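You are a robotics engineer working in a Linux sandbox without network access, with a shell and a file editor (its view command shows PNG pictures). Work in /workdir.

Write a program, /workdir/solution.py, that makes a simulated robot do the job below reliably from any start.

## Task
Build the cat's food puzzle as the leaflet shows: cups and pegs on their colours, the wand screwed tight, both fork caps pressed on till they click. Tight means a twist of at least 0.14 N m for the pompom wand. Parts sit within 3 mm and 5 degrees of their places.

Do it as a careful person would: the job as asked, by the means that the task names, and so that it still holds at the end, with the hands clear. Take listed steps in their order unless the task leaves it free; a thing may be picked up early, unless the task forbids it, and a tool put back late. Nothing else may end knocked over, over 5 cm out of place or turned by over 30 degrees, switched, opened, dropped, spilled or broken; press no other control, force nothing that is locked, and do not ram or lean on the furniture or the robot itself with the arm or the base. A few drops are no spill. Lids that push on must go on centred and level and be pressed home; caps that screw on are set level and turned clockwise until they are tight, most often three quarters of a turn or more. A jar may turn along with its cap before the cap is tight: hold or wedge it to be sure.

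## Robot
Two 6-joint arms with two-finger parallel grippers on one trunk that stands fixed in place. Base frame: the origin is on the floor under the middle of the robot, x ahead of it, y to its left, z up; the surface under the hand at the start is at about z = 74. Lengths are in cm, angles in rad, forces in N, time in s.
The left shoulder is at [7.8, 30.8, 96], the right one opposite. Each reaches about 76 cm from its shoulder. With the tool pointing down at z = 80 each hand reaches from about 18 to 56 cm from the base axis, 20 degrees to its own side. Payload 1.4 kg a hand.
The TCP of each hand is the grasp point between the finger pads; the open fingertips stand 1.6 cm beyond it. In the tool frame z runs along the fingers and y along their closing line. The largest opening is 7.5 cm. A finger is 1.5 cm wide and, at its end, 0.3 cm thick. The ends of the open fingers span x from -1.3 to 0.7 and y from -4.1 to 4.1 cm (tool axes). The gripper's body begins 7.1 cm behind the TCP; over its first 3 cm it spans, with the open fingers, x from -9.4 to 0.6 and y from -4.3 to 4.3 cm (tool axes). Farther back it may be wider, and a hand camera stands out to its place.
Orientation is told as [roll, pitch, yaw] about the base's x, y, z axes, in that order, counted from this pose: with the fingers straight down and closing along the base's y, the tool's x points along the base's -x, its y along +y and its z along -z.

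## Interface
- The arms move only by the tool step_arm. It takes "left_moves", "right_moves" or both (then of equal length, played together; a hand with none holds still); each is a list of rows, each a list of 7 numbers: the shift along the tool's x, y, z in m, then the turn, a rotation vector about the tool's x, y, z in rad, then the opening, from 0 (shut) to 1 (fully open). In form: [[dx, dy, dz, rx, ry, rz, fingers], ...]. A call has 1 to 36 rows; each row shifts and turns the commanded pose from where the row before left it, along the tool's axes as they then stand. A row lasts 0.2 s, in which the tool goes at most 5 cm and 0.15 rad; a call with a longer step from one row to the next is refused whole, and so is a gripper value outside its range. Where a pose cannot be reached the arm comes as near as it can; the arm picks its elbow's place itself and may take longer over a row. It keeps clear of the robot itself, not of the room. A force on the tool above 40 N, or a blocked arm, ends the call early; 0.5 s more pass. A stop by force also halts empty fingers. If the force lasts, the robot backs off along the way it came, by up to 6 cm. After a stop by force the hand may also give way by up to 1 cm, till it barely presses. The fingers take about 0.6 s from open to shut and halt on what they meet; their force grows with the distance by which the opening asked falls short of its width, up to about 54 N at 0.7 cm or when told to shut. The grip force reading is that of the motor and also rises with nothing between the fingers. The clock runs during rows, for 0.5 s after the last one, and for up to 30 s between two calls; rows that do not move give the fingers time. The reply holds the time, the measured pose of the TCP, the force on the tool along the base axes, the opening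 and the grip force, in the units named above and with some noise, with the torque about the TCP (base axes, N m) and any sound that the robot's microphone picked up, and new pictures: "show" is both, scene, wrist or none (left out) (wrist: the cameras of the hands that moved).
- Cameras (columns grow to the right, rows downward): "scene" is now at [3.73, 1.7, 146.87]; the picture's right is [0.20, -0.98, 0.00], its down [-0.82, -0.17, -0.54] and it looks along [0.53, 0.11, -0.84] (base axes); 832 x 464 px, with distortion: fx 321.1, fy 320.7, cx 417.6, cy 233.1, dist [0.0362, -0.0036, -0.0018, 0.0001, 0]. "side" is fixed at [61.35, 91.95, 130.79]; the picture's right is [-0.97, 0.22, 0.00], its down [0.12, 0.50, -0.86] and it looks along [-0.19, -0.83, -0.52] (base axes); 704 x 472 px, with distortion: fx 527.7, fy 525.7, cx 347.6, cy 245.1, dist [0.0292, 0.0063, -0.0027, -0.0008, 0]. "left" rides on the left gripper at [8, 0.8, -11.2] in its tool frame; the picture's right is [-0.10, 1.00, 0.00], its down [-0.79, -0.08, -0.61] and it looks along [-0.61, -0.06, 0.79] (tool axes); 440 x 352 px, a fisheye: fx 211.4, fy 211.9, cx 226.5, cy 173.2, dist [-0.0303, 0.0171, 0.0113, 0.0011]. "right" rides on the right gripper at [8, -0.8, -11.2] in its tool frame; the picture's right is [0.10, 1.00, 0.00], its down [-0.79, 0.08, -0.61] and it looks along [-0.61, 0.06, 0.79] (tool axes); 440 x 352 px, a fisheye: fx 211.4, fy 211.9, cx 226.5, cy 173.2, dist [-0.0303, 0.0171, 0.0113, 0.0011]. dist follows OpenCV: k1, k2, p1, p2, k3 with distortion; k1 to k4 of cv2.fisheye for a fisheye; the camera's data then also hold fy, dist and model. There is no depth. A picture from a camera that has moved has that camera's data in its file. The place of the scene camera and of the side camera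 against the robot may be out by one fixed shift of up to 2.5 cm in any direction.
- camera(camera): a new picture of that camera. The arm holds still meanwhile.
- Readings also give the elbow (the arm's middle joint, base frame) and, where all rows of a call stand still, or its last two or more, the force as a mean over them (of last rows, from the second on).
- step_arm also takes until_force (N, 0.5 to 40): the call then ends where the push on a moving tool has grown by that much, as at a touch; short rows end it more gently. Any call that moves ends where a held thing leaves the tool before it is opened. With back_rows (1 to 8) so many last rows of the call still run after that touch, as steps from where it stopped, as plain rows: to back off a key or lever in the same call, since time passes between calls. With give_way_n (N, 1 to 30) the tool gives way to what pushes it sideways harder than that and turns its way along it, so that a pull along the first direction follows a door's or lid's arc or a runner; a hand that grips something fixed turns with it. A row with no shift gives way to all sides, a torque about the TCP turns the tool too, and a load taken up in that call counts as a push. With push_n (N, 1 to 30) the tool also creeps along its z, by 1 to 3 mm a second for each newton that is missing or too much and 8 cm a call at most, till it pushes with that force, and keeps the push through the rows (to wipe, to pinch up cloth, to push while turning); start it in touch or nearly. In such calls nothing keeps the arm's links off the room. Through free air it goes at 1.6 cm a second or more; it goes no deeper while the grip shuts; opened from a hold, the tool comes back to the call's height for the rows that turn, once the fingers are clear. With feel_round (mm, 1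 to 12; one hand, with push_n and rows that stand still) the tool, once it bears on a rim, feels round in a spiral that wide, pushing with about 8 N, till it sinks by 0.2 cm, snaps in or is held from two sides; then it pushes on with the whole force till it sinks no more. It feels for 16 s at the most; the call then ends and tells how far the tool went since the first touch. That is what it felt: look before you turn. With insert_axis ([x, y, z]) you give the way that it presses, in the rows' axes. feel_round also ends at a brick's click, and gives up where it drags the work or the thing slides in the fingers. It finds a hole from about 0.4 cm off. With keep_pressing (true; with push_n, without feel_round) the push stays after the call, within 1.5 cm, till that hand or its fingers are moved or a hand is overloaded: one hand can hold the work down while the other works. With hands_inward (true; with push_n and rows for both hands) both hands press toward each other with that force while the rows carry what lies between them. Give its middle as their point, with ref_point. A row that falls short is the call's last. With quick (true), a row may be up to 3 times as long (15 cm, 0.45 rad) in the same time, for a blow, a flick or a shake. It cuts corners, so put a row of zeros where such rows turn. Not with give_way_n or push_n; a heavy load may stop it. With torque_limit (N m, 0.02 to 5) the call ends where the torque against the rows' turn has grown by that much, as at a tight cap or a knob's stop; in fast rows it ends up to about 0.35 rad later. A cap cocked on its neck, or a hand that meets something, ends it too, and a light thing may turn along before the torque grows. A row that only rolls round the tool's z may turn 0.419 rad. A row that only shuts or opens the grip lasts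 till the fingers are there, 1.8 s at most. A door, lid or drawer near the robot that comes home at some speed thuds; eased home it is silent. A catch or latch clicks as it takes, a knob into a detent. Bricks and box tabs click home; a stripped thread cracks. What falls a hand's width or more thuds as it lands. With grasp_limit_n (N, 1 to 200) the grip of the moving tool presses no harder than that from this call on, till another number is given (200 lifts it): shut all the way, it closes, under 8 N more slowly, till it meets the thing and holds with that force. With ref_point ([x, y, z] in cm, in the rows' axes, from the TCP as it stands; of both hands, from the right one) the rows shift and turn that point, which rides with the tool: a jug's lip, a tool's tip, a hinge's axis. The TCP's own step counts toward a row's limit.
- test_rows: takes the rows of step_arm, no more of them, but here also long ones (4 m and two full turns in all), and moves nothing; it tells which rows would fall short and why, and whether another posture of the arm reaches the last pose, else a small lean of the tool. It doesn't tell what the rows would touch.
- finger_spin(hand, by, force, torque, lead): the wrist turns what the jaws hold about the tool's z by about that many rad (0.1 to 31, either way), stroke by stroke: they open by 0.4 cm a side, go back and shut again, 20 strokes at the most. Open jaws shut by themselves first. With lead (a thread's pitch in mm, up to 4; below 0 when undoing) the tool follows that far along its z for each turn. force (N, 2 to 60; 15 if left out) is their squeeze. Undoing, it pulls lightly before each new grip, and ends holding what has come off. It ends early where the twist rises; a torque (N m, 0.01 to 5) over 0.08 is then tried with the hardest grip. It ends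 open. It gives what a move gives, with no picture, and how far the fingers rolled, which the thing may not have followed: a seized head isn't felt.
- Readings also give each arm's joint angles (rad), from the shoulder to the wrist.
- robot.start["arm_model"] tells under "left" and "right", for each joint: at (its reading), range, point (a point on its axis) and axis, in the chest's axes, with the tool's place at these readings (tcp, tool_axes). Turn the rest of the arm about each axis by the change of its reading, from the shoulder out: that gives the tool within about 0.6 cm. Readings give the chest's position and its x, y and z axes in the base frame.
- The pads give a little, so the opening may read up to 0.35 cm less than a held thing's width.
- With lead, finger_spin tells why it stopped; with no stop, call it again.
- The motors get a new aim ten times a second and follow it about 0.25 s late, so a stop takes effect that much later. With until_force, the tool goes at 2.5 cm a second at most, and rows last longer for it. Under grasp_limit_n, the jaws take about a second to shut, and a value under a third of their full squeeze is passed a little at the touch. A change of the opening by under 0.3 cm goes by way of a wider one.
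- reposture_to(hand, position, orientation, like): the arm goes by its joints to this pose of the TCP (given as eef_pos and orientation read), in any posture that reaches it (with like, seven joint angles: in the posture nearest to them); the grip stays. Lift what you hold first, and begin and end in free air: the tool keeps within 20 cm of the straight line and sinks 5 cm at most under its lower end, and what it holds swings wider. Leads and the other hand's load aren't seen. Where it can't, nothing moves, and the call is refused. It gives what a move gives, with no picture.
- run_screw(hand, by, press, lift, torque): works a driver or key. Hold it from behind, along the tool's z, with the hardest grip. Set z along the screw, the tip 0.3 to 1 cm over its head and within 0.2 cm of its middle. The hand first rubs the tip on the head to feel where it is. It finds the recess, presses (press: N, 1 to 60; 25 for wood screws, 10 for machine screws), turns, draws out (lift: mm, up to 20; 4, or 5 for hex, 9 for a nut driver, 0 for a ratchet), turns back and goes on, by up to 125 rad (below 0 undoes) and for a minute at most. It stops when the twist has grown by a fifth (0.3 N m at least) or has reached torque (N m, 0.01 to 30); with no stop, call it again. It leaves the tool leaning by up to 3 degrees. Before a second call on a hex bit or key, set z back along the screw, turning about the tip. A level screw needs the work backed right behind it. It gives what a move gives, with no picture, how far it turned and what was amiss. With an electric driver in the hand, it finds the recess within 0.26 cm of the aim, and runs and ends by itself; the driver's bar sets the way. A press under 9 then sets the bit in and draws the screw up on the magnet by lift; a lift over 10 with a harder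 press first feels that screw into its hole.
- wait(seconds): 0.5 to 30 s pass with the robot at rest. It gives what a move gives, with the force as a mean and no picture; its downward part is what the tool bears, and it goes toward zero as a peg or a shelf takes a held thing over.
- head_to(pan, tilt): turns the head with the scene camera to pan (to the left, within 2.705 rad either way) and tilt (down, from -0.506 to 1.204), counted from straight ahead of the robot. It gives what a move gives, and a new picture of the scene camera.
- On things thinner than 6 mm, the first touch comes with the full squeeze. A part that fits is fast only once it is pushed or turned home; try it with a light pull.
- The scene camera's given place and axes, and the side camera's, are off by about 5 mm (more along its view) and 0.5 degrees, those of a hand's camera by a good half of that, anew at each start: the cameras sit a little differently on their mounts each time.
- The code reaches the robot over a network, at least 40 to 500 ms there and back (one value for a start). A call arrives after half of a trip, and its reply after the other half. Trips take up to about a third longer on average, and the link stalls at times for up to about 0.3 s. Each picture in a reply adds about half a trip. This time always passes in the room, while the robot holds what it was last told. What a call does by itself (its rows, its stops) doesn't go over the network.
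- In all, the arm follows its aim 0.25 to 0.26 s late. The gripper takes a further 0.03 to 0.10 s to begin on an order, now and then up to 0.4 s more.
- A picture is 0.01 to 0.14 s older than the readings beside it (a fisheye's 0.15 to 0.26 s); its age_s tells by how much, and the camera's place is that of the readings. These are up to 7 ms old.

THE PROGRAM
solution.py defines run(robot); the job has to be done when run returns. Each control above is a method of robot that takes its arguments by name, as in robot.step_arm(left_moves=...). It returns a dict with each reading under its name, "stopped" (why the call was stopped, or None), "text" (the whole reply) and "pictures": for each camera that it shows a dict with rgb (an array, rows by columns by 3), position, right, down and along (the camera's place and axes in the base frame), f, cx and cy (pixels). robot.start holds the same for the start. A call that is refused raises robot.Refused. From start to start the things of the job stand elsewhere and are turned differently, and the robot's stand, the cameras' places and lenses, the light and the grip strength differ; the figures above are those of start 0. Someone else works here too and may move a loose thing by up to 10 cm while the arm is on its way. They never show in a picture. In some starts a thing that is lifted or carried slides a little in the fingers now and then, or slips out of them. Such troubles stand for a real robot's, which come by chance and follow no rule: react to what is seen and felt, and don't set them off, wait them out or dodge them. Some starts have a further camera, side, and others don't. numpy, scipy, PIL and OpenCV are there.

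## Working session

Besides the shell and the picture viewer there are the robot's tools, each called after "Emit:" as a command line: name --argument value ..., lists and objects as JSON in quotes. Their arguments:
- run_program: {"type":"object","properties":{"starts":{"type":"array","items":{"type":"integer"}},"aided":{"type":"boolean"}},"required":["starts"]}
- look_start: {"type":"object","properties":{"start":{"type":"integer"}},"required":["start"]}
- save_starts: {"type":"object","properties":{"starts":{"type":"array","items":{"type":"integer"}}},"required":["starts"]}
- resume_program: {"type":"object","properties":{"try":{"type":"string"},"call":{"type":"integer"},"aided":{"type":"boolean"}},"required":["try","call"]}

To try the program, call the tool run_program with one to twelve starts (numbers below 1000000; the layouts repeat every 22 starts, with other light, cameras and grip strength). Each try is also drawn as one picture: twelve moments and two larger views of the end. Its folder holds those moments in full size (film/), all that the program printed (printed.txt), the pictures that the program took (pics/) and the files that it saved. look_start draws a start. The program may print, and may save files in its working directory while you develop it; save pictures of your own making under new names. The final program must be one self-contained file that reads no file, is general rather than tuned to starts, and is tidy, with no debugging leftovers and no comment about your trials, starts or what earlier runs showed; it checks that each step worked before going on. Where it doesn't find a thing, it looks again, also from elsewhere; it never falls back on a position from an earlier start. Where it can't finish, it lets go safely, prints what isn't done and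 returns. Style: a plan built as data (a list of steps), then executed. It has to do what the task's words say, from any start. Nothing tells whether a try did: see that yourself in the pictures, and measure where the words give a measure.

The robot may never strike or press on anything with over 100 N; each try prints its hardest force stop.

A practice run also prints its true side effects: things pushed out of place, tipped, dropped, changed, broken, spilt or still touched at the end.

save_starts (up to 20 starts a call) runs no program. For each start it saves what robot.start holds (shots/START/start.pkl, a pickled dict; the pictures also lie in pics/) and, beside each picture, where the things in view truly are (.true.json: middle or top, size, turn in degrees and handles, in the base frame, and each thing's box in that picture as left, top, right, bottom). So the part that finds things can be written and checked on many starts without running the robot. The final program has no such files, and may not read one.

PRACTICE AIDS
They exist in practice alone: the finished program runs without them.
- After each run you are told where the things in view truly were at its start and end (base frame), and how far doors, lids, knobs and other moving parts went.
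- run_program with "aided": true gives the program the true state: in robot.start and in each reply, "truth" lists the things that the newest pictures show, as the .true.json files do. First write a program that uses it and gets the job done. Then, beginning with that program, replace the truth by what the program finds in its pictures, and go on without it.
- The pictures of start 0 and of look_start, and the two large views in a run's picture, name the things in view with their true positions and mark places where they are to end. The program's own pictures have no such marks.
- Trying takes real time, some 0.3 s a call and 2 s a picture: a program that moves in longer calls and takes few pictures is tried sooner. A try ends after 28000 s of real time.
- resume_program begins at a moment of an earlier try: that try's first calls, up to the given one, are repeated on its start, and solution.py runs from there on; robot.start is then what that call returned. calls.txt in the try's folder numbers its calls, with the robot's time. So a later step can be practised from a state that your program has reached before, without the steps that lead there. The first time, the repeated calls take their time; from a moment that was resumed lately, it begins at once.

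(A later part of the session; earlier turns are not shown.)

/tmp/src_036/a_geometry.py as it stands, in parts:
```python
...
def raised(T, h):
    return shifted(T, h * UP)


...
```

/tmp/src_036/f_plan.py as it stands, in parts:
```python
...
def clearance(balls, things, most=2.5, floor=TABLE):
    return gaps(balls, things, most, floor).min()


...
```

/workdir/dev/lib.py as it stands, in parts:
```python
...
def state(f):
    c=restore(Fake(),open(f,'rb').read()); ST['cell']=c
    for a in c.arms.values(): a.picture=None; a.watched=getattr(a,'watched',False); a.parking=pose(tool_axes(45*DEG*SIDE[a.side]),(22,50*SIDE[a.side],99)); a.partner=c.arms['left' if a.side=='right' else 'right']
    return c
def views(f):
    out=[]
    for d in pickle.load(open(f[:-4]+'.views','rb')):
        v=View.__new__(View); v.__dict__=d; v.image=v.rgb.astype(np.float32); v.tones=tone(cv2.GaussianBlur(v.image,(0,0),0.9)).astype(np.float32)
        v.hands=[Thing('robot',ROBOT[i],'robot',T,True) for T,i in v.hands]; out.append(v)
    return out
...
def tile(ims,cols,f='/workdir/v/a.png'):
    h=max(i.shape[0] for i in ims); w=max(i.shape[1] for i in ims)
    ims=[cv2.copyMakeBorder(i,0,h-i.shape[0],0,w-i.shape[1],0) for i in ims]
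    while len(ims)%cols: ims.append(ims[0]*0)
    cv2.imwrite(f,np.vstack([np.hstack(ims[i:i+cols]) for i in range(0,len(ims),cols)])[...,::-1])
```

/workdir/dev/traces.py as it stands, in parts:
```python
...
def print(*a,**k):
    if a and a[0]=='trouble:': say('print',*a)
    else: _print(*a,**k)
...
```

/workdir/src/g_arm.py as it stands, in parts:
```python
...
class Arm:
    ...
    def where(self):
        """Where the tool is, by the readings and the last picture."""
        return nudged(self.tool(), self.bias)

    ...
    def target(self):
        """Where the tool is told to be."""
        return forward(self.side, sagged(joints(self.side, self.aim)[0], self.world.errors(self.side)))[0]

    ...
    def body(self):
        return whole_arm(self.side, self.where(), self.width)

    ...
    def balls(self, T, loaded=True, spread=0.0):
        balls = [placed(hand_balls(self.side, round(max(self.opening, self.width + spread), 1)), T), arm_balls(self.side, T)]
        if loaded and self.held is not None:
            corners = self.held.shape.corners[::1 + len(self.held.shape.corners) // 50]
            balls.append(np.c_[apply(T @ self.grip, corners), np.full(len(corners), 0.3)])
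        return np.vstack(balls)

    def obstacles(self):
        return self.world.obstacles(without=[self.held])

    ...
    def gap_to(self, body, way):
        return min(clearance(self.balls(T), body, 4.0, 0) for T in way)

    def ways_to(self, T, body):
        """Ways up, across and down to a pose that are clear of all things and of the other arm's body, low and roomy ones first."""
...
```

View /workdir/v/a.png

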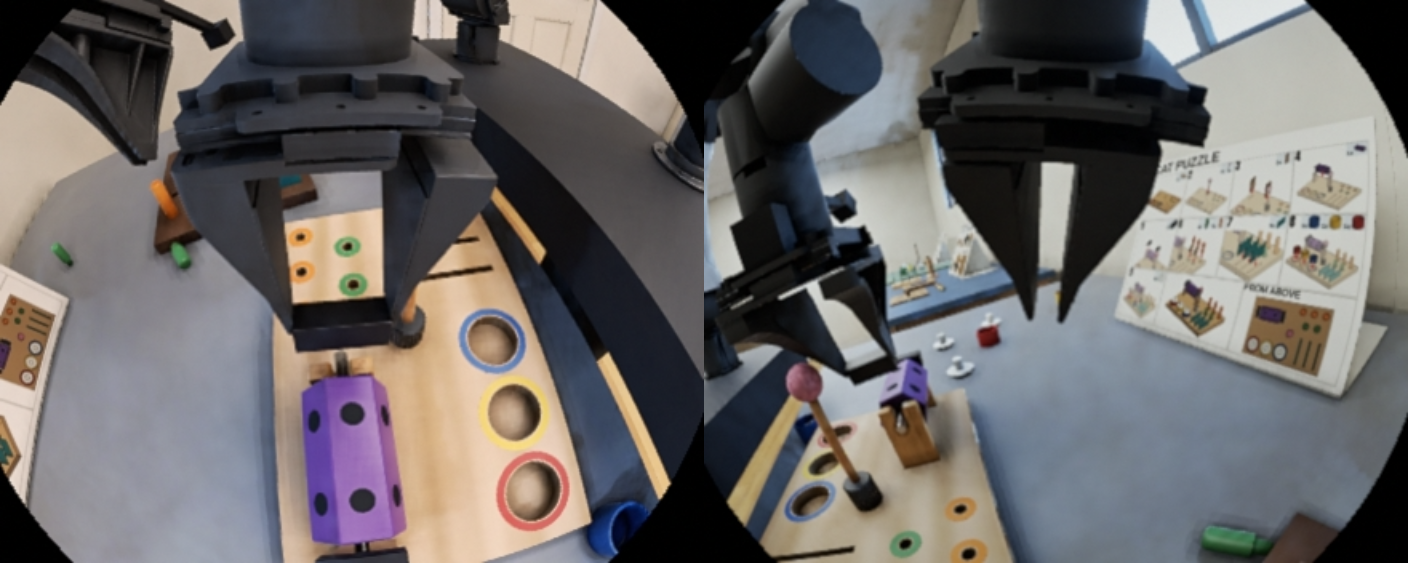

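```bash
cd /workdir && sed -n '/^ 311 /,/^ 326 /p' runs/031_start48/say.txt | grep -v "= look [lr]" | cut -c1-200; echo; sed -n '/^ 468 /,/^ 530 /p' runs/031_start58/say.txt | grep -v -E "= look [lr]|^      [a-z]" | cut -c1-200 | head -50
```

```text
 311  881s    bear [-0.1 -0.1 0.2]d [-1.9 -0.9 0.9]mm lag [-1.12 -5.27 -8.12] F [0.5, 2.2, 0.4] Tq [0.06, 0.01, 0.05] w 3.53 52.6 
 313  885s     = look_at_load 40/46 14/20 moved [0.1 -0.4 0.0]d [1.5 0.1 -1.3]mm
 313  885s    = off_seat [0.3 -0.4 0.3]d [-1.6 1.0 0.2]mm
 313  885s   let_go 
 316  890s     ~ step_arm right hand out of reach, approached as far as the arm can: row 1 (row 1: the arm would meet the other arm; short by 0.8 cm and 0.0 rad)
 317  891s    = still_there True 0.76 off [-0.1 0.5 1.1]d [-1.9 1.2 -1.1]mm
 317  891s  carry_out ======== drum
 317  891s   = next_carry purple drum at (67.8 35.0 76.1 y-30 l0) left g31 t41 w4.5 -> board(-8.1 5.0 7.2 y0 l0) (3s cpu; total cpu 158 wall 1687)
 317  891s   pick drum
 318  891s    ~ test_rows right hand would fall short: row 1, 2, 3 (row 1: the arm would meet the other arm; short by 2.0 cm and 0.0 rad; another posture of the arm reaches the last pose)
 319  891s    ~ test_rows right hand would fall short: row 1, 2, 3, 4, 5 (row 1: the arm would meet the other arm; short by 2.0 cm and 0.0 rad; another posture of the arm reaches the last pose)
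 320  891s    ~ test_rows right hand would fall short: row 1, 2, 3, 4, 5, 6 (row 1: the arm would meet the other arm; short by 2.0 cm and 0.0 rad; another posture of the arm reaches the last pose)
 321  891s    ~ test_rows right hand would fall short: row 1, 2, 3, 4, 5, 6 (row 1: the arm would meet the other arm; short by 2.0 cm and 0.0 rad; another posture of the arm reaches the last pose)
 325  925s    = spot 0.70 moved [0.0 0.0 -1.5]d [-5.7 5.4 -5.6]mm
 329  932s    = reach_in miss [0.1 -0.0 0.1]d [0.0 -0.4 1.0]mm
 331  936s    mv lag [-1.66  1.82 -1.07] F [1.4, -0.4, -1.2] Tq [-0.03, 0.01, 0.01] w 4.3 30.6 
 332  938s   picked lag [-0.06  2.37  4.53] F [-0.3, -0.2, -1.7] Tq [-0.02, -0.03, -0.01] w 4.3 31.2 
 332  938s   press_in tilt 31 view 0.93 -0.09 room 11.0 gap 0.7
 332  938s    sink_straight 
 335  952s      = ask_to_watch far 25 along 0.94 cpu 0.6
 336  955s      = look_at_load 65/105 47/117 moved [0.2 2.1 -0.1]d [0.4 0.1 0.5]mm
 339  962s      = look_at_load 59/87 55/112 moved [0.3 -0.9 -0.1]d [-0.2 0.0 0.6]mm
 342  967s     = hover miss [-0.3 0.0 -0.2]d [0.4 0.2 -0.2]mm
 343  968s     dn [-0.1 0.1 -0.0]d [-0.2 0.7 20.2]mm lag [-0.93  0.06  0.87] F [0.5, -0.7, 0.3] Tq [0.04, 0.0, -0.01] w 4.3 30.3 
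 344  970s     dn [-0.1 0.2 -0.1]d [-0.5 -0.1 17.6]mm lag [-0.46  0.44  1.01] F [0.5, -0.2, 0.0] Tq [0.03, 0.0, 0.01] w 4.3 31.5 
 345  971s     dn [0.1 0.1 -0.2]d [-0.1 -0.4 15.5]mm lag [-0.55  0.86  0.57] F [-0.8, -0.2, -0.4] Tq [0.04, 0.03, 0.0] w 4.3 31.3 
 346  973s     dn [-0.0 -0.1 0.3]d [-0.3 -0.1 12.7]mm lag [-0.3   0.71  0.89] F [-0.3, -0.5, -0.1] Tq [0.01, -0.01, 0.0] w 4.3 31.7 
 346  973s    = sink_straight True [-0.0 -0.1 0.3]d [-0.3 -0.1 12.7]mm
 347  974s    bear [0.5 0.9 -0.1]d [-4.2 1.9 7.4]mm lag [-1.38  0.91  0.49] F [0.1, -0.2, -0.4] Tq [0.0, -0.02, 0.02] w 4.3 31.6 
 348  976s    bear [0.6 1.0 -0.1]d [-7.4 4.1 2.0]mm lag [-2.12  0.83  0.55] F [-0.1, -0.4, -0.3] Tq [0.02, 0.01, -0.03] w 4.3 31.5 
 349  977s    bear [-0.6 -0.1 -0.2]d [-6.8 2.1 -0.4]mm lag [-5.01  5.36 -2.2 ] F [-0.1, -1.4, 4.9] Tq [0.04, 0.24, 0.01] w 4.3 30.9 
 350  978s    bear [-0.5 -0.4 -0.1]d [-5.5 1.0 -1.3]mm lag [-5.75  4.7  -3.59] F [-1.1, 2.4, 8.8] Tq [0.04, 0.18, 0.0] w 4.3 30.4 
 352  981s     = look_at_load 42/64 64/86 moved [0.1 0.5 -0.1]d [-0.2 0.1 0.5]mm
 352  981s    = off_seat [-0.7 -0.1 -0.2]d [-4.6 0.3 -2.1]mm
 352  981s   let_go 
 356  991s    = still_there True 0.70 off [0.8 -0.4 -0.2]d [-2.5 0.1 -2.3]mm
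 356  991s  carry_out ======== caps
 356  991s   = next_carry black cap at (58.2 47.4 74.0 y2 l0) left g4 t20 w4.2 -> board(-13.6 5.0 7.8 y0 l0) (2s cpu; total cpu 178 wall 1825)
 356  991s   pick cap
 357 1002s    = spot 0.83 moved [0.0 0.0 -0.0]d [-7.4 5.2 -2.5]mm
 360 1008s    = reach_in miss [-0.1 -0.0 -0.2]d [-0.4 0.5 -0.1]mm
 362 1011s    mv lag [-0.61  1.1  -1.26] F [0.6, -0.6, 0.5] Tq [0.0, 0.04, 0.0] w 4.12 52.2 
 363 1013s   picked lag [-1.02  1.76  2.61] F [0.3, 0.7, -0.4] Tq [0.0, -0.02, -0.03] w 4.12 53.2 
 363 1013s   clip_on tilt 20 view 0.84 -0.06 room 12.0 gap 0.2
 363 1013s    hook_in pull [ 1. -1.]
 366 1024s      = ask_to_watch far 23 along 0.84 cpu 0.9
 367 1026s      = look_at_load 39/46 18/24 moved [0.4 0.5 0.2]d [0.9 -0.3 -0.5]mm
 370 1033s      = look_at_load 39/45 17/22 moved [0.2 0.6 -0.2]d [-0.2 0.1 0.1]mm
 370 1033s     = hover miss [0.3 0.8 -0.1]d [0.1 0.4 -0.3]mm
 371 1036s     bear [-6.5 -10.6 0.3]d [-7.6 5.3 6.8]mm lag [-2.24  2.56 -0.37] F [0.0, -0.1, 1.3] Tq [-0.02, 0.0, 0.01] w 4.08 52.5 
 372 1038s     bear [-7.6 -11.5 0.3]d [2.1 -4.0 9.7]mm lag [-0.73 -0.87  0.62] F [-0.3, 0.7, -0.3] Tq [0.02, -0.04, -0.01] w 4.08 52.9 
 373 1039s     bear [-7.1 -11.6 0.1]d [3.3 -6.5 8.9]mm lag [ 0.87 -3.43  1.43] F [-0.1, 2.3, 0.2] Tq [0.05, -0.01, 0.03] w 4.08 53.1 
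 374 1040s     bear [-6.7 -11.7 0.2]d [4.7 -7.6 8.4]mm lag [ 0.43 -4.74  1.36] F [-1.2, 3.4, 0.5] Tq [0.01, 0.0, -0.01] w 4.08 52.9 
 375 1042s     bear [-6.5 -11.6 0.0]d [5.9 -7.9 7.8]mm lag [ 0.47 -5.4   1.57] F [-0.6, 1.8, 1.2] Tq [0.02, 0.02, 0.01] w 4.08 52.8 
 376 1046s     bear [0.2 -0.7 -0.1]d [8.0 -7.6 3.0]mm lag [-0.21 -5.31  0.45] F [-2.0, 2.6, 3.3] Tq [0.07, -0.01, 0.01] w 4.08 53.0 
 377 1048s      ~ step_arm heard: snap
 377 1048s    bear [-0.0 -0.1 0.1]d [-0.0 0.4 0.7]mm lag [-5.42  4.09 -1.9 ] F [0.9, -0.5, 1.7] Tq [-0.02, 0.01, 0.0] w 4.08 52.9 
 377 1048s   let_go 
 381 1054s    = still_there True 0.67 off [-0.3 0.8 0.1]d [0.3 1.3 0.2]mm
 381 1054s   = next_carry black cap at (54.3 53.3 74.0 y122 l0) left g15 t20 w1.6 -> table(48.0 48.0 74.0 y60 l0) (11s cpu; total cpu 197 wall 1939)
 381 1054s   pick cap
 384 1080s    = spot 0.87 moved [0.0 0.0 0.2]d [-8.0 3.3 -2.0]mm
 388 1087s    = reach_in miss [0.1 -0.2 -0.0]d [-0.2 0.4 -0.4]mm
 390 1090s    mv lag [-0.86  0.86 -0.92] F [-0.2, 0.8, -0.5] Tq [-0.01, 0.02, -0.03] w 1.52 52.5 
 391 1092s   picked lag [-0.64  1.44  1.97] F [0.5, 0.3, 0.0] Tq [0.02, 0.01, 0.0] w 1.52 53.1 
 391 1092s   set_down tilt 20 view -0.06 -0.85 room 10.3 gap 0.2
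 393 1097s     = look_at_load 26/28 moved [0.3 0.3 -0.2]d [0.5 -0.3 0.1]mm
 394 1101s    = hover miss [-0.4 0.0 0.1]d [0.4 -0.4 1.5]mm
 395 1102s    bear [0.0 -0.1 0.1]d [-1.4 -0.5 0.2]mm lag [-2.31  2.09 -0.86] F [0.8, -0.5, 0.0] Tq [-0.02, 0.01, 0.0] w 1.51 52.7 
 396 1103s    bear [-0.0 -0.1 0.1]d [-2.8 0.4 -3.9]mm lag [-1.5   1.71 -1.64] F [0.1, 0.5, 1.0] Tq [-0.01, -0.02, -0.03] w 1.51 52.7 
 397 1105s    bear [0.1 -0.2 0.1]d [-3.2 0.9 -5.3]mm lag [-2.43  1.1  -4.19] F [-0.7, 0.1, 6.8] Tq [0.0, 0.16, -0.03] w 1.51 53.3 
 397 1105s   let_go 
 400 1109s    = still_there True 0.92 off [0.1 0.9 0.1]d [1.3 -0.3 -3.4]mm
 400 1109s   = next_carry black cap at (47.8 47.7 74.0 y60 l0) left g5 t30 w4.2 -> board(-2.6 5.0 7.8 y0 l0) (0s cpu; total cpu 202 wall 1994)
 400 1109s   pick cap
 401 1118s    = spot 0.92 moved [0.0 0.0 -2.0]d [3.9 -7.0 -3.2]mm
 403 1122s    = reach_in miss [-0.1 0.0 0.0]d [-0.2 0.0 -1.0]mm
 406 1127s    mv lag [-1.5   1.29  0.75] F [0.0, 0.4, 0.3] Tq [-0.02, -0.01, 0.01] w 4.08 53.0 
 407 1129s   picked lag [-1.18  2.6   1.26] F [-0.1, -0.4, -0.3] Tq [-0.02, -0.01, -0.02] w 4.08 52.7 
 407 1129s   clip_on tilt 30 view 0.92 -0.06 room 15.5 gap 0.2
 407 1129s    hook_in pull [-1. -1.]
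 409 1141s      = ask_to_watch far 25 along 0.89 cpu 0.7
 410 1143s      = look_at_load 42/45 21/23 moved [0.5 -0.1 -0.1]d [2.3 -0.4 -1.9]mm
 413 1150s      = look_at_load 42/43 19/20 moved [0.4 1.3 -0.4]d [-0.1 -0.2 -0.0]mm
 414 1152s     = hover miss [0.0 0.1 -0.2]d [-0.0 -0.4 -0.4]mm
 415 1154s     bear [-6.6 11.7 0.3]d [2.2 5.2 8.8]mm lag [-1.53  2.51  0.06] F [-1.6, 0.8, 0.2] Tq [-0.02, 0.0, 0.0] w 4.08 52.8 
 416 1156s     bear [-7.1 12.4 -0.1]d [-6.5 -3.1 5.8]mm lag [-4.63  0.86  1.29] F [1.8, 0.0, 0.2] Tq [0.05, 0.0, 0.0] w 4.08 53.2 
 417 1157s     bear [-6.8 11.2 -0.1]d [-8.7 -4.4 3.5]mm lag [-9.84 -0.53 -0.68] F [2.8, 0.5, 1.7] Tq [0.03, -0.03, -0.04] w 4.08 53.1 
 418 1158s     bear [-6.7 10.9 -0.2]d [-8.8 -4.9 1.8]mm lag [-11.83  -0.91  -1.04] F [3.8, 1.8, 4.1] Tq [0.05, -0.08, -0.08] w 4.08 52.9 
 419 1159s     bear [-6.5 10.7 -0.2]d [-8.7 -5.1 1.8]mm lag [-11.96  -1.22  -2.66] F [2.9, 1.5, 4.8] Tq [0.1, -0.13, -0.09] w 4.08 52.9 
 420 1164s       ~ step_arm heard: snap
 420 1164s     bear [0.7 -0.7 -0.0]d [-6.4 -4.7 -0.5]mm lag [-13.26  -0.17  -5.23] F [2.1, 2.3, 5.5] Tq [0.05, -0.1, -0.01] w 4.08 53.0 
 421 1165s    bear [-0.0 0.5 0.2]d [-2.3 0.4 -1.3]mm lag [-4.2   4.78 -3.73] F [-2.3, 1.2, 9.6] Tq [-0.02, 0.18, 0.01] w 4.08 52.8 
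 421 1165s   let_go 
 425 1173s    = still_there True 0.88 off [-1.4 -2.4 -0.2]d [-1.3 0.3 -0.3]mm
 425 1173s  carry_out ======== pegs
 425 1173s   = next_carry green short peg at (72.5 -41.0 74.0 y-7 l0) right g8 t50 w1.6 -> board(7.0 3.6 1.2 y0 l0) (8s cpu; total cpu 216 wall 2111)
 425 1173s   pick short peg
 426 1187s    = spot 0.83 moved [0.0 0.0 0.0]d [3.3 -1.9 -5.1]mm
 428 1192s    = reach_in miss [-0.1 0.3 0.2]d [0.7 -0.7 -1.2]mm
 430 1195s    mv lag [-0.03  0.66  0.57] F [0.6, 0.4, -0.1] Tq [-0.01, 0.02, 0.0] w 1.45 53.2 
 431 1197s   picked lag [1.24 0.43 2.96] F [-0.3, 0.3, 0.0] Tq [-0.02, -0.01, 0.02] w 1.45 53.5 
 431 1197s   press_in tilt 50 view -0.40 0.92 room 6.1 gap 0.5
 431 1197s    sink_straight 
 436 1220s      = ask_to_watch far 21 along 0.45 cpu 0.6
 437 1222s      = look_at_load 26/30 13/13 moved [0.2 0.3 0.1]d [-0.5 1.3 1.5]mm
 441 1230s      = look_at_load 18/33 7/10 moved [0.0 -0.0 0.0]d [0.3 -1.2 -0.9]mm
 444 1235s     = hover miss [0.2 -0.1 0.1]d [-0.4 0.1 0.8]mm
 445 1236s     dn [0.3 -0.1 0.2]d [-0.2 0.3 15.8]mm lag [ 0.53 -0.69 -1.05] F [-0.3, 1.2, -0.2] Tq [0.0, -0.01, -0.01] w 1.44 52.9 
 446 1238s     dn [0.0 -0.2 -0.2]d [0.1 0.3 12.7]mm lag [ 0.34 -0.83 -0.42] F [0.0, -0.8, 0.1] Tq [-0.01, 0.03, 0.04] w 1.44 52.9 
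 447 1239s     dn [0.0 -0.2 -0.2]d [0.1 0.6 11.1]mm lag [ 0.31 -1.26 -1.26] F [0.3, -0.2, 0.7] Tq [0.0, 0.0, 0.0] w 1.44 52.8 
 448 1240s     dn [-0.1 0.0 -0.3]d [-0.7 -0.6 7.7]mm lag [ 1.07 -0.61 -0.42] F [-2.0, -1.2, 0.7] Tq [0.0, 0.02, -0.01] w 1.44 52.8 
 448 1240s    = sink_straight True [-0.1 0.0 -0.3]d [-0.7 -0.6 7.7]mm
 449 1242s    bear [-0.8 -0.5 -0.1]d [-0.1 -2.7 -1.0]mm lag [-3.18 -6.44 -5.09] F [0.8, 1.1, 1.2] Tq [0.07, -0.01, 0.0] w 1.44 52.6 
 450 1244s    bear [0.0 0.2 0.0]d [-0.9 -2.5 -3.4]mm lag [ -2.64  -8.48 -11.31] F [-0.2, 0.2, 8.0] Tq [-0.03, -0.02, 0.05] w 1.44 52.6 
 451 1245s    bear [0.5 0.4 0.1]d [-1.8 -1.2 -3.5]mm lag [ -2.77  -9.39 -13.5 ] F [0.7, -1.7, 10.7] Tq [-0.03, -0.04, -0.01] w 1.44 53.3 
 453 1248s     = look_at_load 6/8 8/11 moved [8.8 1.5 0.1]d [-1.1 8.1 -0.2]mm
 453 1248s    = off_seat [9.4 3.4 0.1]d [-2.7 6.6 -1.6]mm
 455 1252s    sink_straight 
 458 1265s      = ask_to_watch far 25 along 0.54 cpu 0.7
 459 1268s      = look_at_load 23/29 13/15 moved [-9.7 -1.7 -0.1]d [0.8 -6.9 2.5]mm
 459 1268s   press_in tilt 51 view -0.39 0.92 room 6.3 gap 0.4
 459 1268s    sink_straight 
 462 1275s      = ask_to_watch far 19 along 0.51 cpu 0.6
 463 1278s      = look_at_load 26/27 17/18 moved [0.4 -0.1 -0.1]d [-0.1 0.5 -0.2]mm
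 466 1284s      = look_at_load 19/31 11/13 moved [-1.2 -0.6 0.7]d [0.4 -1.1 -1.0]mm
 469 1289s     = hover miss [-0.0 -0.0 -0.1]d [-0.1 -0.3 -0.4]mm
 470 1290s     dn [0.0 -0.1 -0.2]d [0.4 0.5 14.5]mm lag [0.21 0.09 0.07] F [-0.1, -0.5, -0.6] Tq [0.03, 0.01, -0.01] w 1.44 52.8 
 471 1292s     dn [-0.0 -0.2 0.0]d [0.4 0.3 12.8]mm lag [ 0.08  0.08 -0.77] F [-2.0, 0.1, 0.1] Tq [0.02, 0.0, -0.01] w 1.44 52.9 
 472 1293s     dn [0.1 -0.1 0.1]d [0.8 0.1 10.8]mm lag [-0.48  0.3  -1.28] F [1.8, 1.0, -0.4] Tq [-0.02, -0.04, -0.01] w 1.44 52.8 
 473 1295s     dn [0.1 -0.1 -0.1]d [0.5 -0.6 7.7]mm lag [-0.47  0.95 -0.72] F [-0.8, -0.7, 0.0] Tq [-0.01, 0.0, 0.0] w 1.44 53.5 
 473 1295s    = sink_straight True [0.1 -0.1 -0.1]d [0.5 -0.6 7.7]mm
 474 1296s    bear [-0.7 -0.3 -0.2]d [0.9 -2.4 -0.5]mm lag [-2.86 -5.59 -4.94] F [1.0, 2.1, 0.0] Tq [0.05, 0.04, 0.01] w 1.44 53.1 
 475 1298s    bear [-0.0 -0.0 -0.1]d [0.3 -2.0 -3.2]mm lag [ -2.45  -7.59 -10.33] F [0.0, -1.3, 10.4] Tq [-0.08, -0.02, 0.01] w 1.44 53.0 
 476 1299s    bear [0.6 0.2 0.1]d [-1.0 -0.7 -4.0]mm lag [ -2.12  -8.26 -12.18] F [-3.0, -3.0, 10.8] Tq [-0.09, -0.04, -0.03] w 1.44 52.7 
 478 1302s     = look_at_load 5/6 9/12 moved [11.1 2.2 0.0]d [-1.7 8.9 0.2]mm
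 478 1302s    = off_seat [11.6 4.3 -0.1]d [-2.5 7.7 -1.2]mm
 480 1306s    sink_straight 
 483 1320s      = ask_to_watch far 25 along 0.56 cpu 0.8
 484 1322s      = look_at_load 23/29 13/15 moved [-11.6 -2.0 0.1]d [1.3 -8.0 2.6]mm
 484 1322s   press_in tilt 52 view -0.38 0.92 room 6.6 gap 0.4
 484 1322s    sink_straight 
 487 1330s      = ask_to_watch far 19 along 0.53 cpu 0.5
 488 1332s      = look_at_load 26/29 16/18 moved [1.6 0.2 0.3]d [-0.1 0.4 0.1]mm
 491 1339s      = look_at_load 19/32 11/15 moved [0.1 -0.2 -0.1]d [0.2 -0.3 -0.6]mm
 496 1346s     = hover miss [0.1 -0.1 0.1]d [0.4 0.1 0.5]mm
 497 1348s     dn [0.1 -0.1 0.0]d [-0.7 -0.0 14.3]mm lag [ 0.46 -0.16 -0.56] F [-0.7, 0.4, -0.5] Tq [0.0, 0.03, 0.05] w 1.44 52.8 
 498 1349s     dn [0.1 -0.1 -0.1]d [-0.4 -0.3 11.6]mm lag [ 0.55  0.11 -0.34] F [-2.1, -0.1, 1.2] Tq [0.01, 0.02, -0.01] w 1.44 52.7 
 499 1350s     dn [0.1 0.0 0.0]d [-0.2 0.5 10.8]mm lag [ 0.46 -0.46 -2.04] F [-0.8, -1.5, 2.5] Tq [-0.06, -0.01, 0.01] w 1.44 52.6 
 500 1352s     dn [-0.2 0.3 -0.1]d [0.3 -0.2 6.2]mm lag [-0.07 -0.1   0.03] F [-0.2, -0.2, 0.0] Tq [-0.01, 0.01, -0.01] w 1.44 53.0 
 500 1352s    = sink_straight True [-0.2 0.3 -0.1]d [0.3 -0.2 6.2]mm
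 501 1354s    bear [-0.4 0.1 -0.3]d [0.2 -1.6 -1.2]mm lag [-3.91 -6.65 -7.37] F [1.0, 0.1, 4.4] Tq [0.01, -0.06, 0.04] w 1.44 52.9 
 502 1355s    bear [0.2 0.4 -0.2]d [-0.6 -1.6 -3.1]mm lag [ -3.67  -7.88 -12.7 ] F [-0.9, -2.9, 10.4] Tq [-0.11, -0.03, 0.0] w 1.44 53.4 
 503 1356s    bear [0.7 0.4 -0.4]d [-0.6 -0.9 -3.1]mm lag [ -4.51  -8.24 -14.61] F [1.6, -2.8, 12.5] Tq [-0.1, -0.03, -0.01] w 1.44 53.2 
 505 1360s     = look_at_load 5/7 8/10 moved [11.1 1.2 -0.4]d [-0.8 7.7 -0.2]mm
 505 1360s    = off_seat [11.8 3.6 -0.5]d [-2.5 7.8 -1.2]mm
 507 1364s    sink_straight 
 511 1378s      = ask_to_watch far 25 along 0.57 cpu 0.8
 512 1380s      = look_at_load 20/28 10/12 moved [-4.0 -0.4 -0.2]d [0.5 -5.9 3.2]mm
 515 1387s      = look_at_load 20/31 3/7 moved [-1.9 -0.2 -0.1]d [0.4 -1.4 1.3]mm
 515 1387s   press_in tilt 45 view -0.22 0.97 room 7.7 gap 0.1
 515 1387s    sink_straight 
 516 1392s      = ask_to_watch far 25 along 0.66 cpu 0.4
 518 1396s      = look_at_load 25/30 14/15 moved [-5.8 0.4 0.0]d [-0.1 0.2 -2.0]mm
 521 1402s      = look_at_load 22/29 10/15 moved [0.2 0.0 -0.1]d [-0.1 1.2 -0.4]mm
 524 1407s     = hover miss [-0.0 0.1 0.0]d [0.2 -0.4 0.9]mm
 525 1409s     dn [-0.1 0.2 0.1]d [-0.5 0.2 14.1]mm lag [ 0.89  0.16 -0.51] F [-0.4, -0.1, 0.4] Tq [0.01, 0.0, -0.04] w 1.44 53.2 
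 526 1410s     dn [-0.0 -0.0 0.2]d [0.1 0.2 11.7]mm lag [ 0.6   0.19 -0.59] F [0.9, -0.3, 0.4] Tq [0.0, 0.0, 0.0] w 1.44 52.9 
< truncated lines 169-184 >
....16] F [-0.5, -0.4, -0.1] Tq [-0.01, -0.04, -0.02] w 1.45 52.8 
 543 1474s   hand_over right
 543 1474s    = best_meeting 2.9 (29.5 3.6 89.7 y123 l67)g11 t44 w1.6
 546 1489s    = look_at_load 11/15 23/29 moved [-2.6 0.5 2.3]d [1.6 2.9 0.8]mm
 549 1494s    = reach_in miss [-0.1 -0.2 -0.3]d [0.3 0.5 -0.4]mm
 552 1499s    = reach_in miss [-0.2 -0.1 -0.3]d [-0.1 -0.8 0.9]mm
 553 1501s    mv lag [-2.16  1.76  0.46] F [-0.3, 0.1, 0.5] Tq [0.06, -0.03, -0.01] w 1.42 53.2 
 557 1513s   handed lag [-2.16  1.76  0.46] F [-0.3, 0.1, 0.5] Tq [0.06, -0.03, -0.01] w 1.42 53.2 
 557 1513s   press_in tilt 44 view 0.82 -0.55 room 12.8 gap 1.3
 557 1513s    sink_straight 
 559 1527s      = ask_to_watch far 26 along 0.85 cpu 0.5
 560 1529s      = look_at_load 35/44 35/39 moved [-0.1 -0.1 -0.1]d [0.4 -0.4 -0.1]mm
 563 1536s      = look_at_load 37/47 30/38 moved [0.2 0.0 0.0]d [0.1 -0.0 0.3]mm
 568 1543s     = hover miss [-0.0 0.2 -0.1]d [-0.5 0.9 -0.0]mm
 569 1544s     dn [-0.0 0.2 -0.1]d [-0.9 0.5 13.8]mm lag [-0.76  0.79  0.57] F [0.2, -0.3, 0.9] Tq [-0.01, 0.02, -0.03] w 1.41 52.5 
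 570 1546s     dn [0.0 0.3 0.3]d [0.3 0.5 11.7]mm lag [-1.57  0.73  0.15] F [0.1, 0.5, 2.0] Tq [0.02, 0.0, -0.01] w 1.41 53.1 
 571 1547s     dn [-0.1 -0.0 0.2]d [0.6 -0.5 9.0]mm lag [-1.77  1.45  0.37] F [0.5, -0.8, -0.4] Tq [0.0, 0.05, 0.01] w 1.41 52.8 
 572 1548s     dn [-0.1 -0.0 0.2]d [0.1 -0.7 7.1]mm lag [-1.54  1.86 -0.19] F [-0.3, -0.4, -0.5] Tq [0.0, 0.02, 0.03] w 1.41 53.4 
 572 1548s    = sink_straight True [-0.1 -0.0 0.2]d [0.1 -0.7 7.1]mm
 573 1550s    bear [0.2 0.1 0.4]d [-1.4 -0.7 -0.6]mm lag [-11.4    8.38  -8.5 ] F [1.2, -1.1, 0.6] Tq [-0.07, -0.11, -0.04] w 1.41 53.3 
 574 1552s    bear [0.0 -0.2 0.4]d [-1.0 -1.6 -2.7]mm lag [-13.05   9.42 -13.86] F [-4.5, 2.6, 15.8] Tq [0.0, 0.1, 0.0] w 1.41 52.6 
 575 1553s    bear [-0.0 -0.2 0.4]d [-1.1 -1.8 -3.2]mm lag [-12.69   8.74 -15.53] F [-6.5, 5.9, 16.0] Tq [0.0, 0.09, -0.04] w 1.41 53.3 
 577 1556s     = look_at_load 21/23 14/16 moved [0.0 0.1 -0.1]d [-0.3 0.4 -1.2]mm
 577 1556s    = off_seat [-0.2 -0.5 0.4]d [0.9 -0.4 -2.1]mm
 577 1556s   let_go 
 581 1565s    = still_there True 0.82 off [-0.5 -0.1 0.0]d [0.4 -0.6 -1.6]mm
 581 1565s   = next_carry orange tall peg at (47.4 -22.2 74.4 y-65 l0) right g5 t30 w1.6 -> board(4.8 8.0 1.2 y0 l0) (2s cpu; total cpu 295 wall 2739)
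 581 1565s   pick tall peg
 582 1571s    = spot 0.83 moved [0.0 0.0 0.0]d [-0.4 0.3 0.0]mm
 584 1576s    = reach_in miss [-0.0 0.2 -0.2]d [-0.8 -0.3 -0.2]mm
 586 1579s    mv lag [ 1.42  0.53 -1.76] F [-1.0, -0.2, 0.6] Tq [-0.05, 0.02, -0.03] w 1.41 53.4 
 587 1581s   picked lag [2.14 0.21 1.21] F [-0.2, 0.0, -0.9] Tq [-0.02, 0.02, 0.02] w 1.41 52.8 
 587 1581s   press_in tilt 30 view 0.67 0.64 room 5.4 gap 0.7
 587 1581s    sink_straight 
 591 1600s      = ask_to_watch far 27 along 0.86 cpu 0.6
 592 1602s      = look_at_load 40/48 28/32 moved [0.3 -1.0 0.2]d [-0.1 0.0 -0.8]mm
 595 1609s      = look_at_load 39/45 26/30 moved [0.5 -0.7 0.1]d [-0.2 -0.1 0.7]mm
 598 1614s     = hover miss [0.0 -0.0 -0.1]d [0.4 -0.0 -0.1]mm
 599 1615s     dn [-0.1 -0.1 -0.2]d [-0.1 -0.6 13.4]mm lag [ 1.72  0.27 -0.55] F [1.1, 0.7, 0.4] Tq [-0.02, 0.0, 0.0] w 1.41 53.2 
 600 1616s     dn [-0.1 -0.1 -0.2]d [0.6 -0.9 12.3]mm lag [ 1.25  0.99 -1.92] F [-0.7, 0.1, 0.5] Tq [-0.02, -0.01, -0.01] w 1.41 52.8 
 601 1618s     dn [-0.1 0.0 0.3]d [0.2 -0.1 9.4]mm lag [ 1.22  0.65 -1.56] F [-0.2, 1.5, 0.8] Tq [-0.03, 0.01, 0.0] w 1.41 53.3 
 602 1619s     dn [-0.1 0.1 0.2]d [0.5 -0.7 6.5]mm lag [ 0.83  1.22 -1.12] F [1.3, 0.2, 0.2] Tq [-0.02, 0.01, -0.02] w 1.41 52.9 
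 602 1619s    = sink_straight True [-0.1 0.1 0.2]d [0.5 -0.7 6.5]mm
 603 1621s    bear [-0.1 0.2 0.1]d [-0.4 -1.2 -1.1]mm lag [-5.17 -5.95 -5.74] F [0.4, 2.2, 5.8] Tq [0.05, -0.03, 0.03] w 1.41 53.1 
 604 1622s    bear [0.1 0.0 0.2]d [-1.1 -1.4 -2.8]mm lag [ -5.25  -6.19 -11.59] F [-1.4, -0.2, 13.3] Tq [0.01, -0.02, 0.0] w 1.41 52.9 
 605 1624s    bear [0.3 -0.1 0.2]d [-1.3 -1.1 -3.1]mm lag [ -5.71  -6.42 -12.99] F [-1.9, -0.9, 14.1] Tq [0.03, -0.03, 0.0] w 1.41 53.2 
 607 1627s     = look_at_load 38/40 19/23 moved [-0.5 0.5 0.1]d [0.1 -0.1 0.0]mm
 607 1627s    = off_seat [0.1 -0.1 0.1]d [0.8 0.4 -0.6]mm
 607 1627s   let_go 
 611 1635s    = still_there True 0.87 off [0.5 -0.9 0.2]d [0.9 0.2 -0.4]mm
 611 1635s   = next_carry orange tall peg at (52.4 -22.5 74.4 y-65 l0) right g6 t37 w1.6 -> board(9.2 8.0 1.2 y0 l0) (1s cpu; total cpu 304 wall 2829)
 611 1635s   pick tall peg
 613 1642s    = spot 0.91 moved [0.0 0.0 0.0]d [-0.3 0.2 0.0]mm
 615 1647s    = reach_in miss [0.3 0.3 0.4]d [0.6 0.8 0.5]mm
 617 1650s    mv lag [ 1.9   1.24 -2.37] F [0.1, -0.3, 0.9] Tq [0.0, 0.04, -0.01] w 1.48 52.9 
 618 1652s   picked lag [ 1.63  0.2  -0.81] F [-0.6, -0.4, -1.1] Tq [-0.01, -0.07, -0.01] w 1.47 52.9 
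 618 1652s   press_in tilt 37 view 0.27 0.92 room 4.8 gap 1.4
 618 1652s    sink_straight 
 619 1657s      = ask_to_watch far 29 along 0.82 cpu 0.4
 621 1662s      = look_at_load 43/51 27/31 moved [0.4 -0.3 -0.1]d [-0.1 -0.3 0.1]mm
 624 1668s      = look_at_load 41/51 26/31 moved [0.8 -0.7 -0.1]d [0.1 0.0 -0.7]mm
 627 1673s     = hover miss [-0.1 -0.0 0.0]d [-0.1 -0.0 -0.2]mm
 628 1674s     dn [-0.2 0.1 -0.0]d [0.3 -0.8 12.8]mm lag [ 1.14  0.14 -1.08] F [-3.2, -1.5, -0.1] Tq [0.01, 0.01, 0.01] w 1.47 53.0 
 629 1676s     dn [-0.1 0.1 0.1]d [-0.2 -0.4 11.4]mm lag [ 1.51  0.07 -2.23] F [-0.5, -0.2, -0.5] Tq [0.02, -0.01, 0.0] w 1.47 52.5 
 630 1677s     dn [-0.1 0.1 0.1]d [0.5 0.0 7.9]mm lag [ 0.85 -0.08 -1.23] F [0.3, 0.3, 0.4] Tq [-0.05, 0.03, -0.05] w 1.47 52.7 
 630 1677s    = sink_straight True [-0.1 0.1 0.1]d [0.5 0.0 7.9]mm
 631 1679s    bear [-0.1 0.1 0.1]d [-0.4 -1.0 -1.6]mm lag [-5.42 -7.19 -7.28] F [1.4, 2.1, 4.7] Tq [0.05, -0.04, -0.03] w 1.47 52.9 
 632 1681s    bear [0.2 0.1 0.2]d [-0.4 -0.6 -3.5]mm lag [ -6.54  -8.29 -14.88] F [-0.9, -0.8, 12.9] Tq [-0.05, 0.02, 0.03] w 1.47 52.5 
 633 1682s    bear [0.2 0.1 0.3]d [-0.6 -0.5 -4.1]mm lag [ -6.33  -8.1  -16.16] F [-2.1, -2.2, 14.2] Tq [-0.06, 0.01, 0.0] w 1.47 53.1 
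 635 1685s     = look_at_load 22/28 11/12 moved [1.7 -0.8 0.0]d [0.5 1.2 -1.5]mm
 635 1685s    = off_seat [2.3 -0.7 0.1]d [0.9 1.6 -2.6]mm
 635 1685s   let_go 
 639 1693s    = still_there True 0.86 off [1.0 -0.6 0.5]d [0.8 0.5 -0.4]mm
 639 1693s   = next_carry orange tall peg at (51.2 -30.6 74.4 y-65 l0) right g7 t44 w1.6 -> board(13.6 8.0 1.2 y0 l0) (0s cpu; total cpu 312 wall 2909)
 639 1693s   pick tall peg
 640 1700s    = spot 0.85 moved [0.0 0.0 0.0]d [-0.3 0.7 0.0]mm
 642 1705s    = reach_in miss [0.2 -0.1 0.0]d [0.7 0.4 1.3]mm
 644 1708s    mv lag [-0.3   0.3  -2.18] F [0.6, -0.3, 0.4] Tq [0.03, 0.0, 0.02] w 1.43 53.5 
 645 1710s   picked lag [ 0.44 -0.03 -0.94] F [-0.8, 0.2, 0.2] Tq [0.02, -0.03, -0.02] w 1.43 53.1 
 645 1710s   press_in tilt 44 view 0.28 0.95 room 4.4 gap 1.4
 645 1710s    sink_straight 
 648 1720s      = ask_to_watch far 25 along 0.82 cpu 0.5
 649 1722s      = look_at_load 46/53 29/34 moved [0.5 -0.2 -0.1]d [-0.5 -0.3 0.5]mm
 652 1729s      = look_at_load 42/51 28/33 moved [0.2 -0.2 0.1]d [0.2 0.3 -0.2]mm
 652 1729s     = hover miss [0.4 -0.1 -0.0]d [0.4 0.2 0.4]mm
 653 1731s     dn [0.3 -0.1 -0.1]d [0.9 0.8 12.8]mm lag [ 0.47  0.43 -1.28] F [-0.9, -0.9, 1.2] Tq [0.0, 0.01, -0.02] w 1.43 52.5 
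 654 1733s     dn [0.5 -0.1 -0.1]d [0.3 0.5 10.0]mm lag [ 0.71  0.52 -0.98] F [-1.0, -0.3, 0.8] Tq [-0.04, -0.02, 0.0] w 1.43 52.6 
 655 1734s     dn [0.2 -0.1 0.2]d [0.4 0.6 8.2]mm lag [ 0.45  0.17 -1.72] F [3.0, 0.9, 0.0] Tq [-0.04, 0.02, 0.01] w 1.43 53.3 
 656 1736s     dn [-0.1 -0.0 0.3]d [-0.2 0.7 6.6]mm lag [ 0.77 -0.41 -2.59] F [0.1, -0.5, -0.5] Tq [0.01, 0.03, 0.01] w 1.43 52.5 
 656 1736s    = sink_straight True [-0.1 -0.0 0.3]d [-0.2 0.7 6.6]mm
 657 1738s    bear [-0.4 0.1 0.2]d [-1.4 -0.2 -2.2]mm lag [ -6.74  -6.94 -11.89] F [-1.2, -1.0, 4.2] Tq [0.02, -0.05, 0.0] w 1.43 53.0 
 658 1739s    bear [0.3 -0.3 0.1]d [-1.2 0.1 -3.6]mm lag [ -8.02  -7.36 -19.23] F [-2.8, -3.2, 14.7] Tq [-0.17, 0.16, 0.01] w 1.43 53.2 
 660 1742s     = look_at_load 17/23 13/16 moved [0.0 0.1 -0.2]d [0.0 0.3 -3.0]mm
 660 1742s    = off_seat [0.6 -0.6 -0.3]d [0.2 1.1 -3.4]mm
 660 1742s   let_go 
 664 1751s    = still_there True 0.86 off [0.4 -0.1 -1.0]d [0.3 0.7 -0.7]mm
 664 1751s  carry_out ======== fences
 664 1751s   = next_carry teal fence at (41.3 -29.5 74.4 y-65 l0) right g7 t44 w0.6 -> board(6.6 -4.8 1.2 y0 l0) (1s cpu; total cpu 321 wall 2991)
 664 1751s   pick fence
 665 1760s    = spot 0.74 moved [0.0 0.0 -0.1]d [-0.1 0.8 -0.0]mm
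 667 1766s    = reach_in miss [0.1 0.0 0.1]d [-0.6 1.0 -0.9]mm
 667 1766s  Traceback (most recent call last):
  File "solution.py", line 2706, in run
    try: _run(robot)
         ~~~~^^^^^^^
  File "solution.py", line 2540, in run
    build(cell)
    ~~~~~^^^^^^
  File "solution.py", line 2526, in build
    carry_out(cell, step)
    ~~~~~~~~~^^^^^^^^^^^^
  File "solution.py", line 2610, in g
    try: r=f(*a,**k)
           ~^^^^^^^^
  File "solution.py", line 2510, in carry_out
    carry(cell, part, leg, place.seats(world.board) if leg.seat.local is place.local else [leg.seat])
    ~~~~~^^^^^^^^^^^^^^^^^^^^^^^^^^^^^^^^^^^^^^^^^^^^^^^^^^^^^^^^^^^^^^^^^^^^^^^^^^^^^^^^^^^^^^^^^^^^
  File "solution.py", line 2484, in carry
    pick(cell, part, leg)
    ~~~~^^^^^^^^^^^^^^^^^
  File "solution.py", line 2610, in g
    try: r=f(*a,**k)
           ~^^^^^^^^
  File "solution.py", line 1995, in pick
    views.append(arm.look())
                 ~~~~~~~~^^
  File "solution.py", line 2610, in g
    try: r=f(*a,**k)
           ~^^^^^^^^
  File "solution.py", line 1595, in look
    self.move(look=True)
    ~~~~~~~~~^^^^^^^^^^^
  File "solution.py", line 2610, in g
    try: r=f(*a,**k)
           ~^^^^^^^^
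  File "solution.py", line 1528, in move
    self.note(self.robot.step_arm(**{self.side + "_moves": rows[i:i + 36]}, show="wrist" if look and last else "none", **options))
              ~~~~~~~~~~~~~~~~~~~^^^^^^^^^^^^^^^^^^^^^^^^^^^^^^^^^^^^^^^^^^^^^^^^^^^^^^^^^^^^^^^^^^^^^^^^^^^^^^^^^^^^^^^^^^^^^^^^
  File "solution.py", line 2559, in call
    if time.time()-ST['wall']>CAP: raise TimeoutError('wall cap')
                                   ^^^^^^^^^^^^^^^^^^^^^^^^^^^^^^
TimeoutError: wall cap

 667 1766s  END cpu 323 wall 3001
      board wood (40.9 0.8 74.0 y-10 l0) 
      holder dark (48.1 -32.3 74.0 y-65 l0) 
      leaflet paper (64.6 3.1 74.0 y1 l0) 
      wand fork (42.5 0.7 76.4 y-20 l0) F
      fork fork (39.3 6.2 75.2 y-10 l0) F
      fork fork (28.5 8.2 75.2 y-10 l0) F
      fence teal (39.6 -25.8 74.4 y-65 l0) holder
      fence teal (41.3 -29.4 74.4 y-65 l0) holder
      fence teal (43.0 -33.1 74.4 y-65 l0) holder
      tall peg orange (47.1 7.8 75.2 y-50 l0) F
      tall peg orange (55.7 6.2 75.2 y-0 l0) F
      tall peg orange (51.4 7.0 75.2 y-10 l0) F
      drum purple (33.9 7.2 81.2 y-10 l35) F
      cup red (29.0 21.6 74.0 y-0 l0) 
      cup yellow (24.4 30.3 74.0 y-2 l0) 
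      cup blue (30.2 39.0 74.0 y-0 l0) 
      lid white (37.2 19.1 74.0 y-8 l0) 
      lid white (55.8 20.5 74.0 y-3 l0) 
      lid white (54.6 30.7 74.0 y-7 l0) 
      cap black (28.5 8.2 81.8 y-10 l0) F
      cap black (39.3 6.2 81.8 y-10 l0) F
      short peg green (48.5 3.1 75.2 y90 l0) F
      short peg green (52.8 2.3 75.2 y50 l0) F

 468 1031s     bear [-6.7 10.5 -0.7]d [-9.1 -5.2 4.1]mm lag [-5.1  -3.23  0.23] F [4.2, 1.7, 0.7] Tq [0.07, -0.04, -0.01] w 4.1 57.8 
 469 1032s     bear [-6.2 10.3 -0.8]d [-9.2 -5.6 2.7]mm lag [-6.2  -4.36 -1.04] F [1.8, 2.5, 2.4] Tq [0.13, -0.03, -0.01] w 4.1 57.9 
 470 1032s     bear [-6.2 10.3 -0.8]d [-8.7 -5.5 2.2]mm lag [-6.71 -4.85 -1.82] F [1.9, 3.1, 6.0] Tq [0.17, -0.03, -0.09] w 4.1 58.1 
 471 1036s       ~ step_arm heard: snap
 471 1036s     bear [0.9 -1.2 -0.3]d [-5.3 -4.1 -0.6]mm lag [-8.78 -5.5  -4.32] F [0.8, 2.4, 7.8] Tq [0.09, -0.04, 0.02] w 4.1 57.3 
 472 1038s    bear [0.0 -0.1 -0.1]d [-0.6 0.5 -1.0]mm lag [-2.69  2.66 -3.73] F [-3.8, -0.1, 10.0] Tq [-0.08, 0.15, -0.05] w 4.1 57.5 
 472 1038s   let_go 
 475 1041s     ~ step_arm left hand out of reach, approached as far as the arm can: row 1 (row 1: the arm would meet the other arm; short by 0.9 cm and 0.0 rad)
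 476 1042s    = still_there True 0.87 off [0.2 0.4 0.8]d [0.5 -0.3 -0.0]mm
 476 1042s  carry_out ======== pegs
 476 1042s   = next_carry green short peg at (63.9 9.5 74.0 y1 l0) left g7 t44 w1.6 -> board(7.0 3.6 1.2 y0 l0) (9s cpu; total cpu 184 wall 1973)
 476 1042s   pick short peg
 478 1065s     ~ step_arm heard: pop
 478 1065s    = spot 0.41 moved [0.0 0.0 0.0]d [-3.3 -1.9 -1.5]mm
 481 1070s      ~ step_arm stopped in row 7 (left hand): the force on the tool changed by as much as was asked; the commanded pose now lies on the row's line, as far along as the tool got
 482 1072s   recover !!!! Trouble: the fingers met something on their way
 482 1072s    print trouble: the fingers met something on their way
 485 1081s    = find_missing 
 485 1081s   = next_carry green short peg at (63.5 9.3 73.8 y1 l0) left g6 t37 w1.6 -> board(7.0 3.6 1.2 y0 l0) (9s cpu; total cpu 198 wall 2059)
 485 1081s   pick short peg
 486 1100s     = find_standing green short peg 0.08 (60.6 5.7 74.0 y-4 l0)
 486 1100s   recover !!!! Trouble: the short peg is not where it was
 486 1100s    print trouble: the short peg is not where it was
 489 1110s     search short peg
 489 1110s      examine [62.3  4.7 75.2]
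 495 1140s       = find_fallen cpu 5
 495 1140s      = examine 0.73 (63.4 7.2 74.7 y-179 l88)
 495 1140s     = search (63.4 7.2 74.7 y-179 l88)
 495 1140s    = find_missing 
 495 1140s   = next_carry green short peg at (37.8 -32.3 74.0 y-1 l0) left g14 t57 w1.6 -> board(7.0 3.6 1.2 y0 l0) (29s cpu; total cpu 238 wall 2213)
 495 1140s   pick short peg
 499 1191s    = spot 0.58 moved [0.0 0.0 0.0]d [1.0 -6.3 -2.5]mm
 505 1198s    = reach_in miss [-4.5 -2.2 0.2]d [6.9 -12.8 24.8]mm
 507 1200s    mv lag [-11.12  22.51 -36.87] F [0.0, 0.6, 7.7] Tq [-0.34, -0.11, -0.01] w 4.1 58.0 
 509 1202s   recover !!!! Trouble: the fingers did not shut on the short peg
 509 1202s    print trouble: the fingers did not shut on the short peg
 513 1216s     search short peg
 513 1216s      examine [ 37.7 -32.8  75.2]
 516 1233s       = find_fallen cpu 2
 516 1233s      = examine 0.75 (37.3 -32.3 74.0 y1 l0)
 516 1233s     = search (37.3 -32.3 74.0 y1 l0)
 516 1233s    = find_missing 
 516 1233s   = next_carry green short peg at (37.3 -32.3 74.0 y1 l0) left g15 t60 w1.6 -> board(7.0 3.6 1.2 y0 l0) (28s cpu; total cpu 275 wall 2401)
 516 1233s   pick short peg
 520 1280s   recover !!!! Changed: the short peg lies a little otherwise
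 520 1280s    print trouble: the short peg lies a little otherwise
 520 1280s   = next_carry green short peg at (38.0 -33.0 73.7 y1 l0) right g4 t20 w1.6 -> holder(-4.9 3.5 0.4 y0 l0) (36s cpu; total cpu 313 wall 2544)
 520 1280s   pick short peg
 523 1325s    = spot 0.85 moved [0.0 0.0 0.0]d [-5.2 6.2 0.1]mm
 526 1330s    = reach_in miss [0.1 -0.2 -0.0]d [0.1 0.9 0.3]mm
```

```bash
cd /workdir && sed -n '474,480p' runs/031_start58/calls.txt; cat > /tmp/c7.py <<'EOF'
exec(open('/workdir/dev/lib.py').read())
c=state('/workdir/runs/031_start58/st/0476.pkl'); L,R=c.arms['left'],c.arms['right']
for a in (L,R): print(a.side,a.adrift,a.where()[:3,3],a.target()[:3,3],a.q,a.width,a.opening,clearance(a.balls(a.target()),a.obstacles()))
print('gap',L.gap_to(R.body(),[L.where()]),L.gap_to(R.body(),[raised(L.where(),5)]))
part=[p for p in c.world.parts if p.kind=='short peg' and p.T[0,3]>60][0]
for a,T in ((R,R.parking),):
  for way in itertools.islice(a.ways_to(T,a.partner.body()),1):
    for P in way[:14]: print(P[:3,3],'%.1f'%a.gap_to(a.partner.body(),[P]),[(t.kind,round(float(clearance(a.balls(P),[t],floor=0)),1)) for t in a.obstacles() if clearance(a.balls(P),[t],floor=0)<2.4])
import glob
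ps_=sorted(glob.glob('/workdir/runs/031_start58/pics/*.png')); print(len(ps_))
v=views('/workdir/runs/031_start58/lk/0476.pkl')+views('/workdir/runs/031_start58/lk/0478.pkl')
tile([np.ascontiguousarray(cv2.resize(x.rgb,None,fx=1.3,fy=1.3)[::-1,::-1]) for x in v],3)
EOF
python3 /tmp/c7.py
```

```text
474 1039.8 s step_arm
475 1040.7 s step_arm
476 1041.8 s step_arm
477 1058.5 s step_arm
478 1064.9 s step_arm
479 1066.7 s step_arm
480 1067.8 s step_arm
left True [38.37 16.4  83.82] [38.29 16.47 83.83] [0.46 0.22 2.2  0.29 1.87 0.5 ] 5.06 5.1 0.43398146995160314
right False [40.39  4.04 88.06] [40.52  3.76 88.02] [0.83 0.73 1.19 0.84 1.76 0.44] 1.0 1.0 2.5
gap 0.5679103599136255 -0.7355038798170277
[42.15  0.67 88.61] 4.0 []
[43.52 -2.49 89.19] 4.0 []
[44.61 -5.69 89.76] 4.0 []
[45.43 -8.91 90.32] 4.0 []
[ 45.98 -12.13  90.87] 4.0 []
[ 46.28 -15.33  91.41] 4.0 []
[ 46.31 -18.48  91.95] 4.0 []
[ 46.1  -21.56  92.47] 4.0 []
[ 45.65 -24.55  92.98] 4.0 []
[ 44.98 -27.44  93.48] 4.0 []
[ 44.09 -30.21  93.97] 4.0 []
[ 43.01 -32.84  94.45] 4.0 []
[ 41.75 -35.32  94.91] 4.0 []
[ 40.31 -37.63  95.37] 4.0 []
155
```

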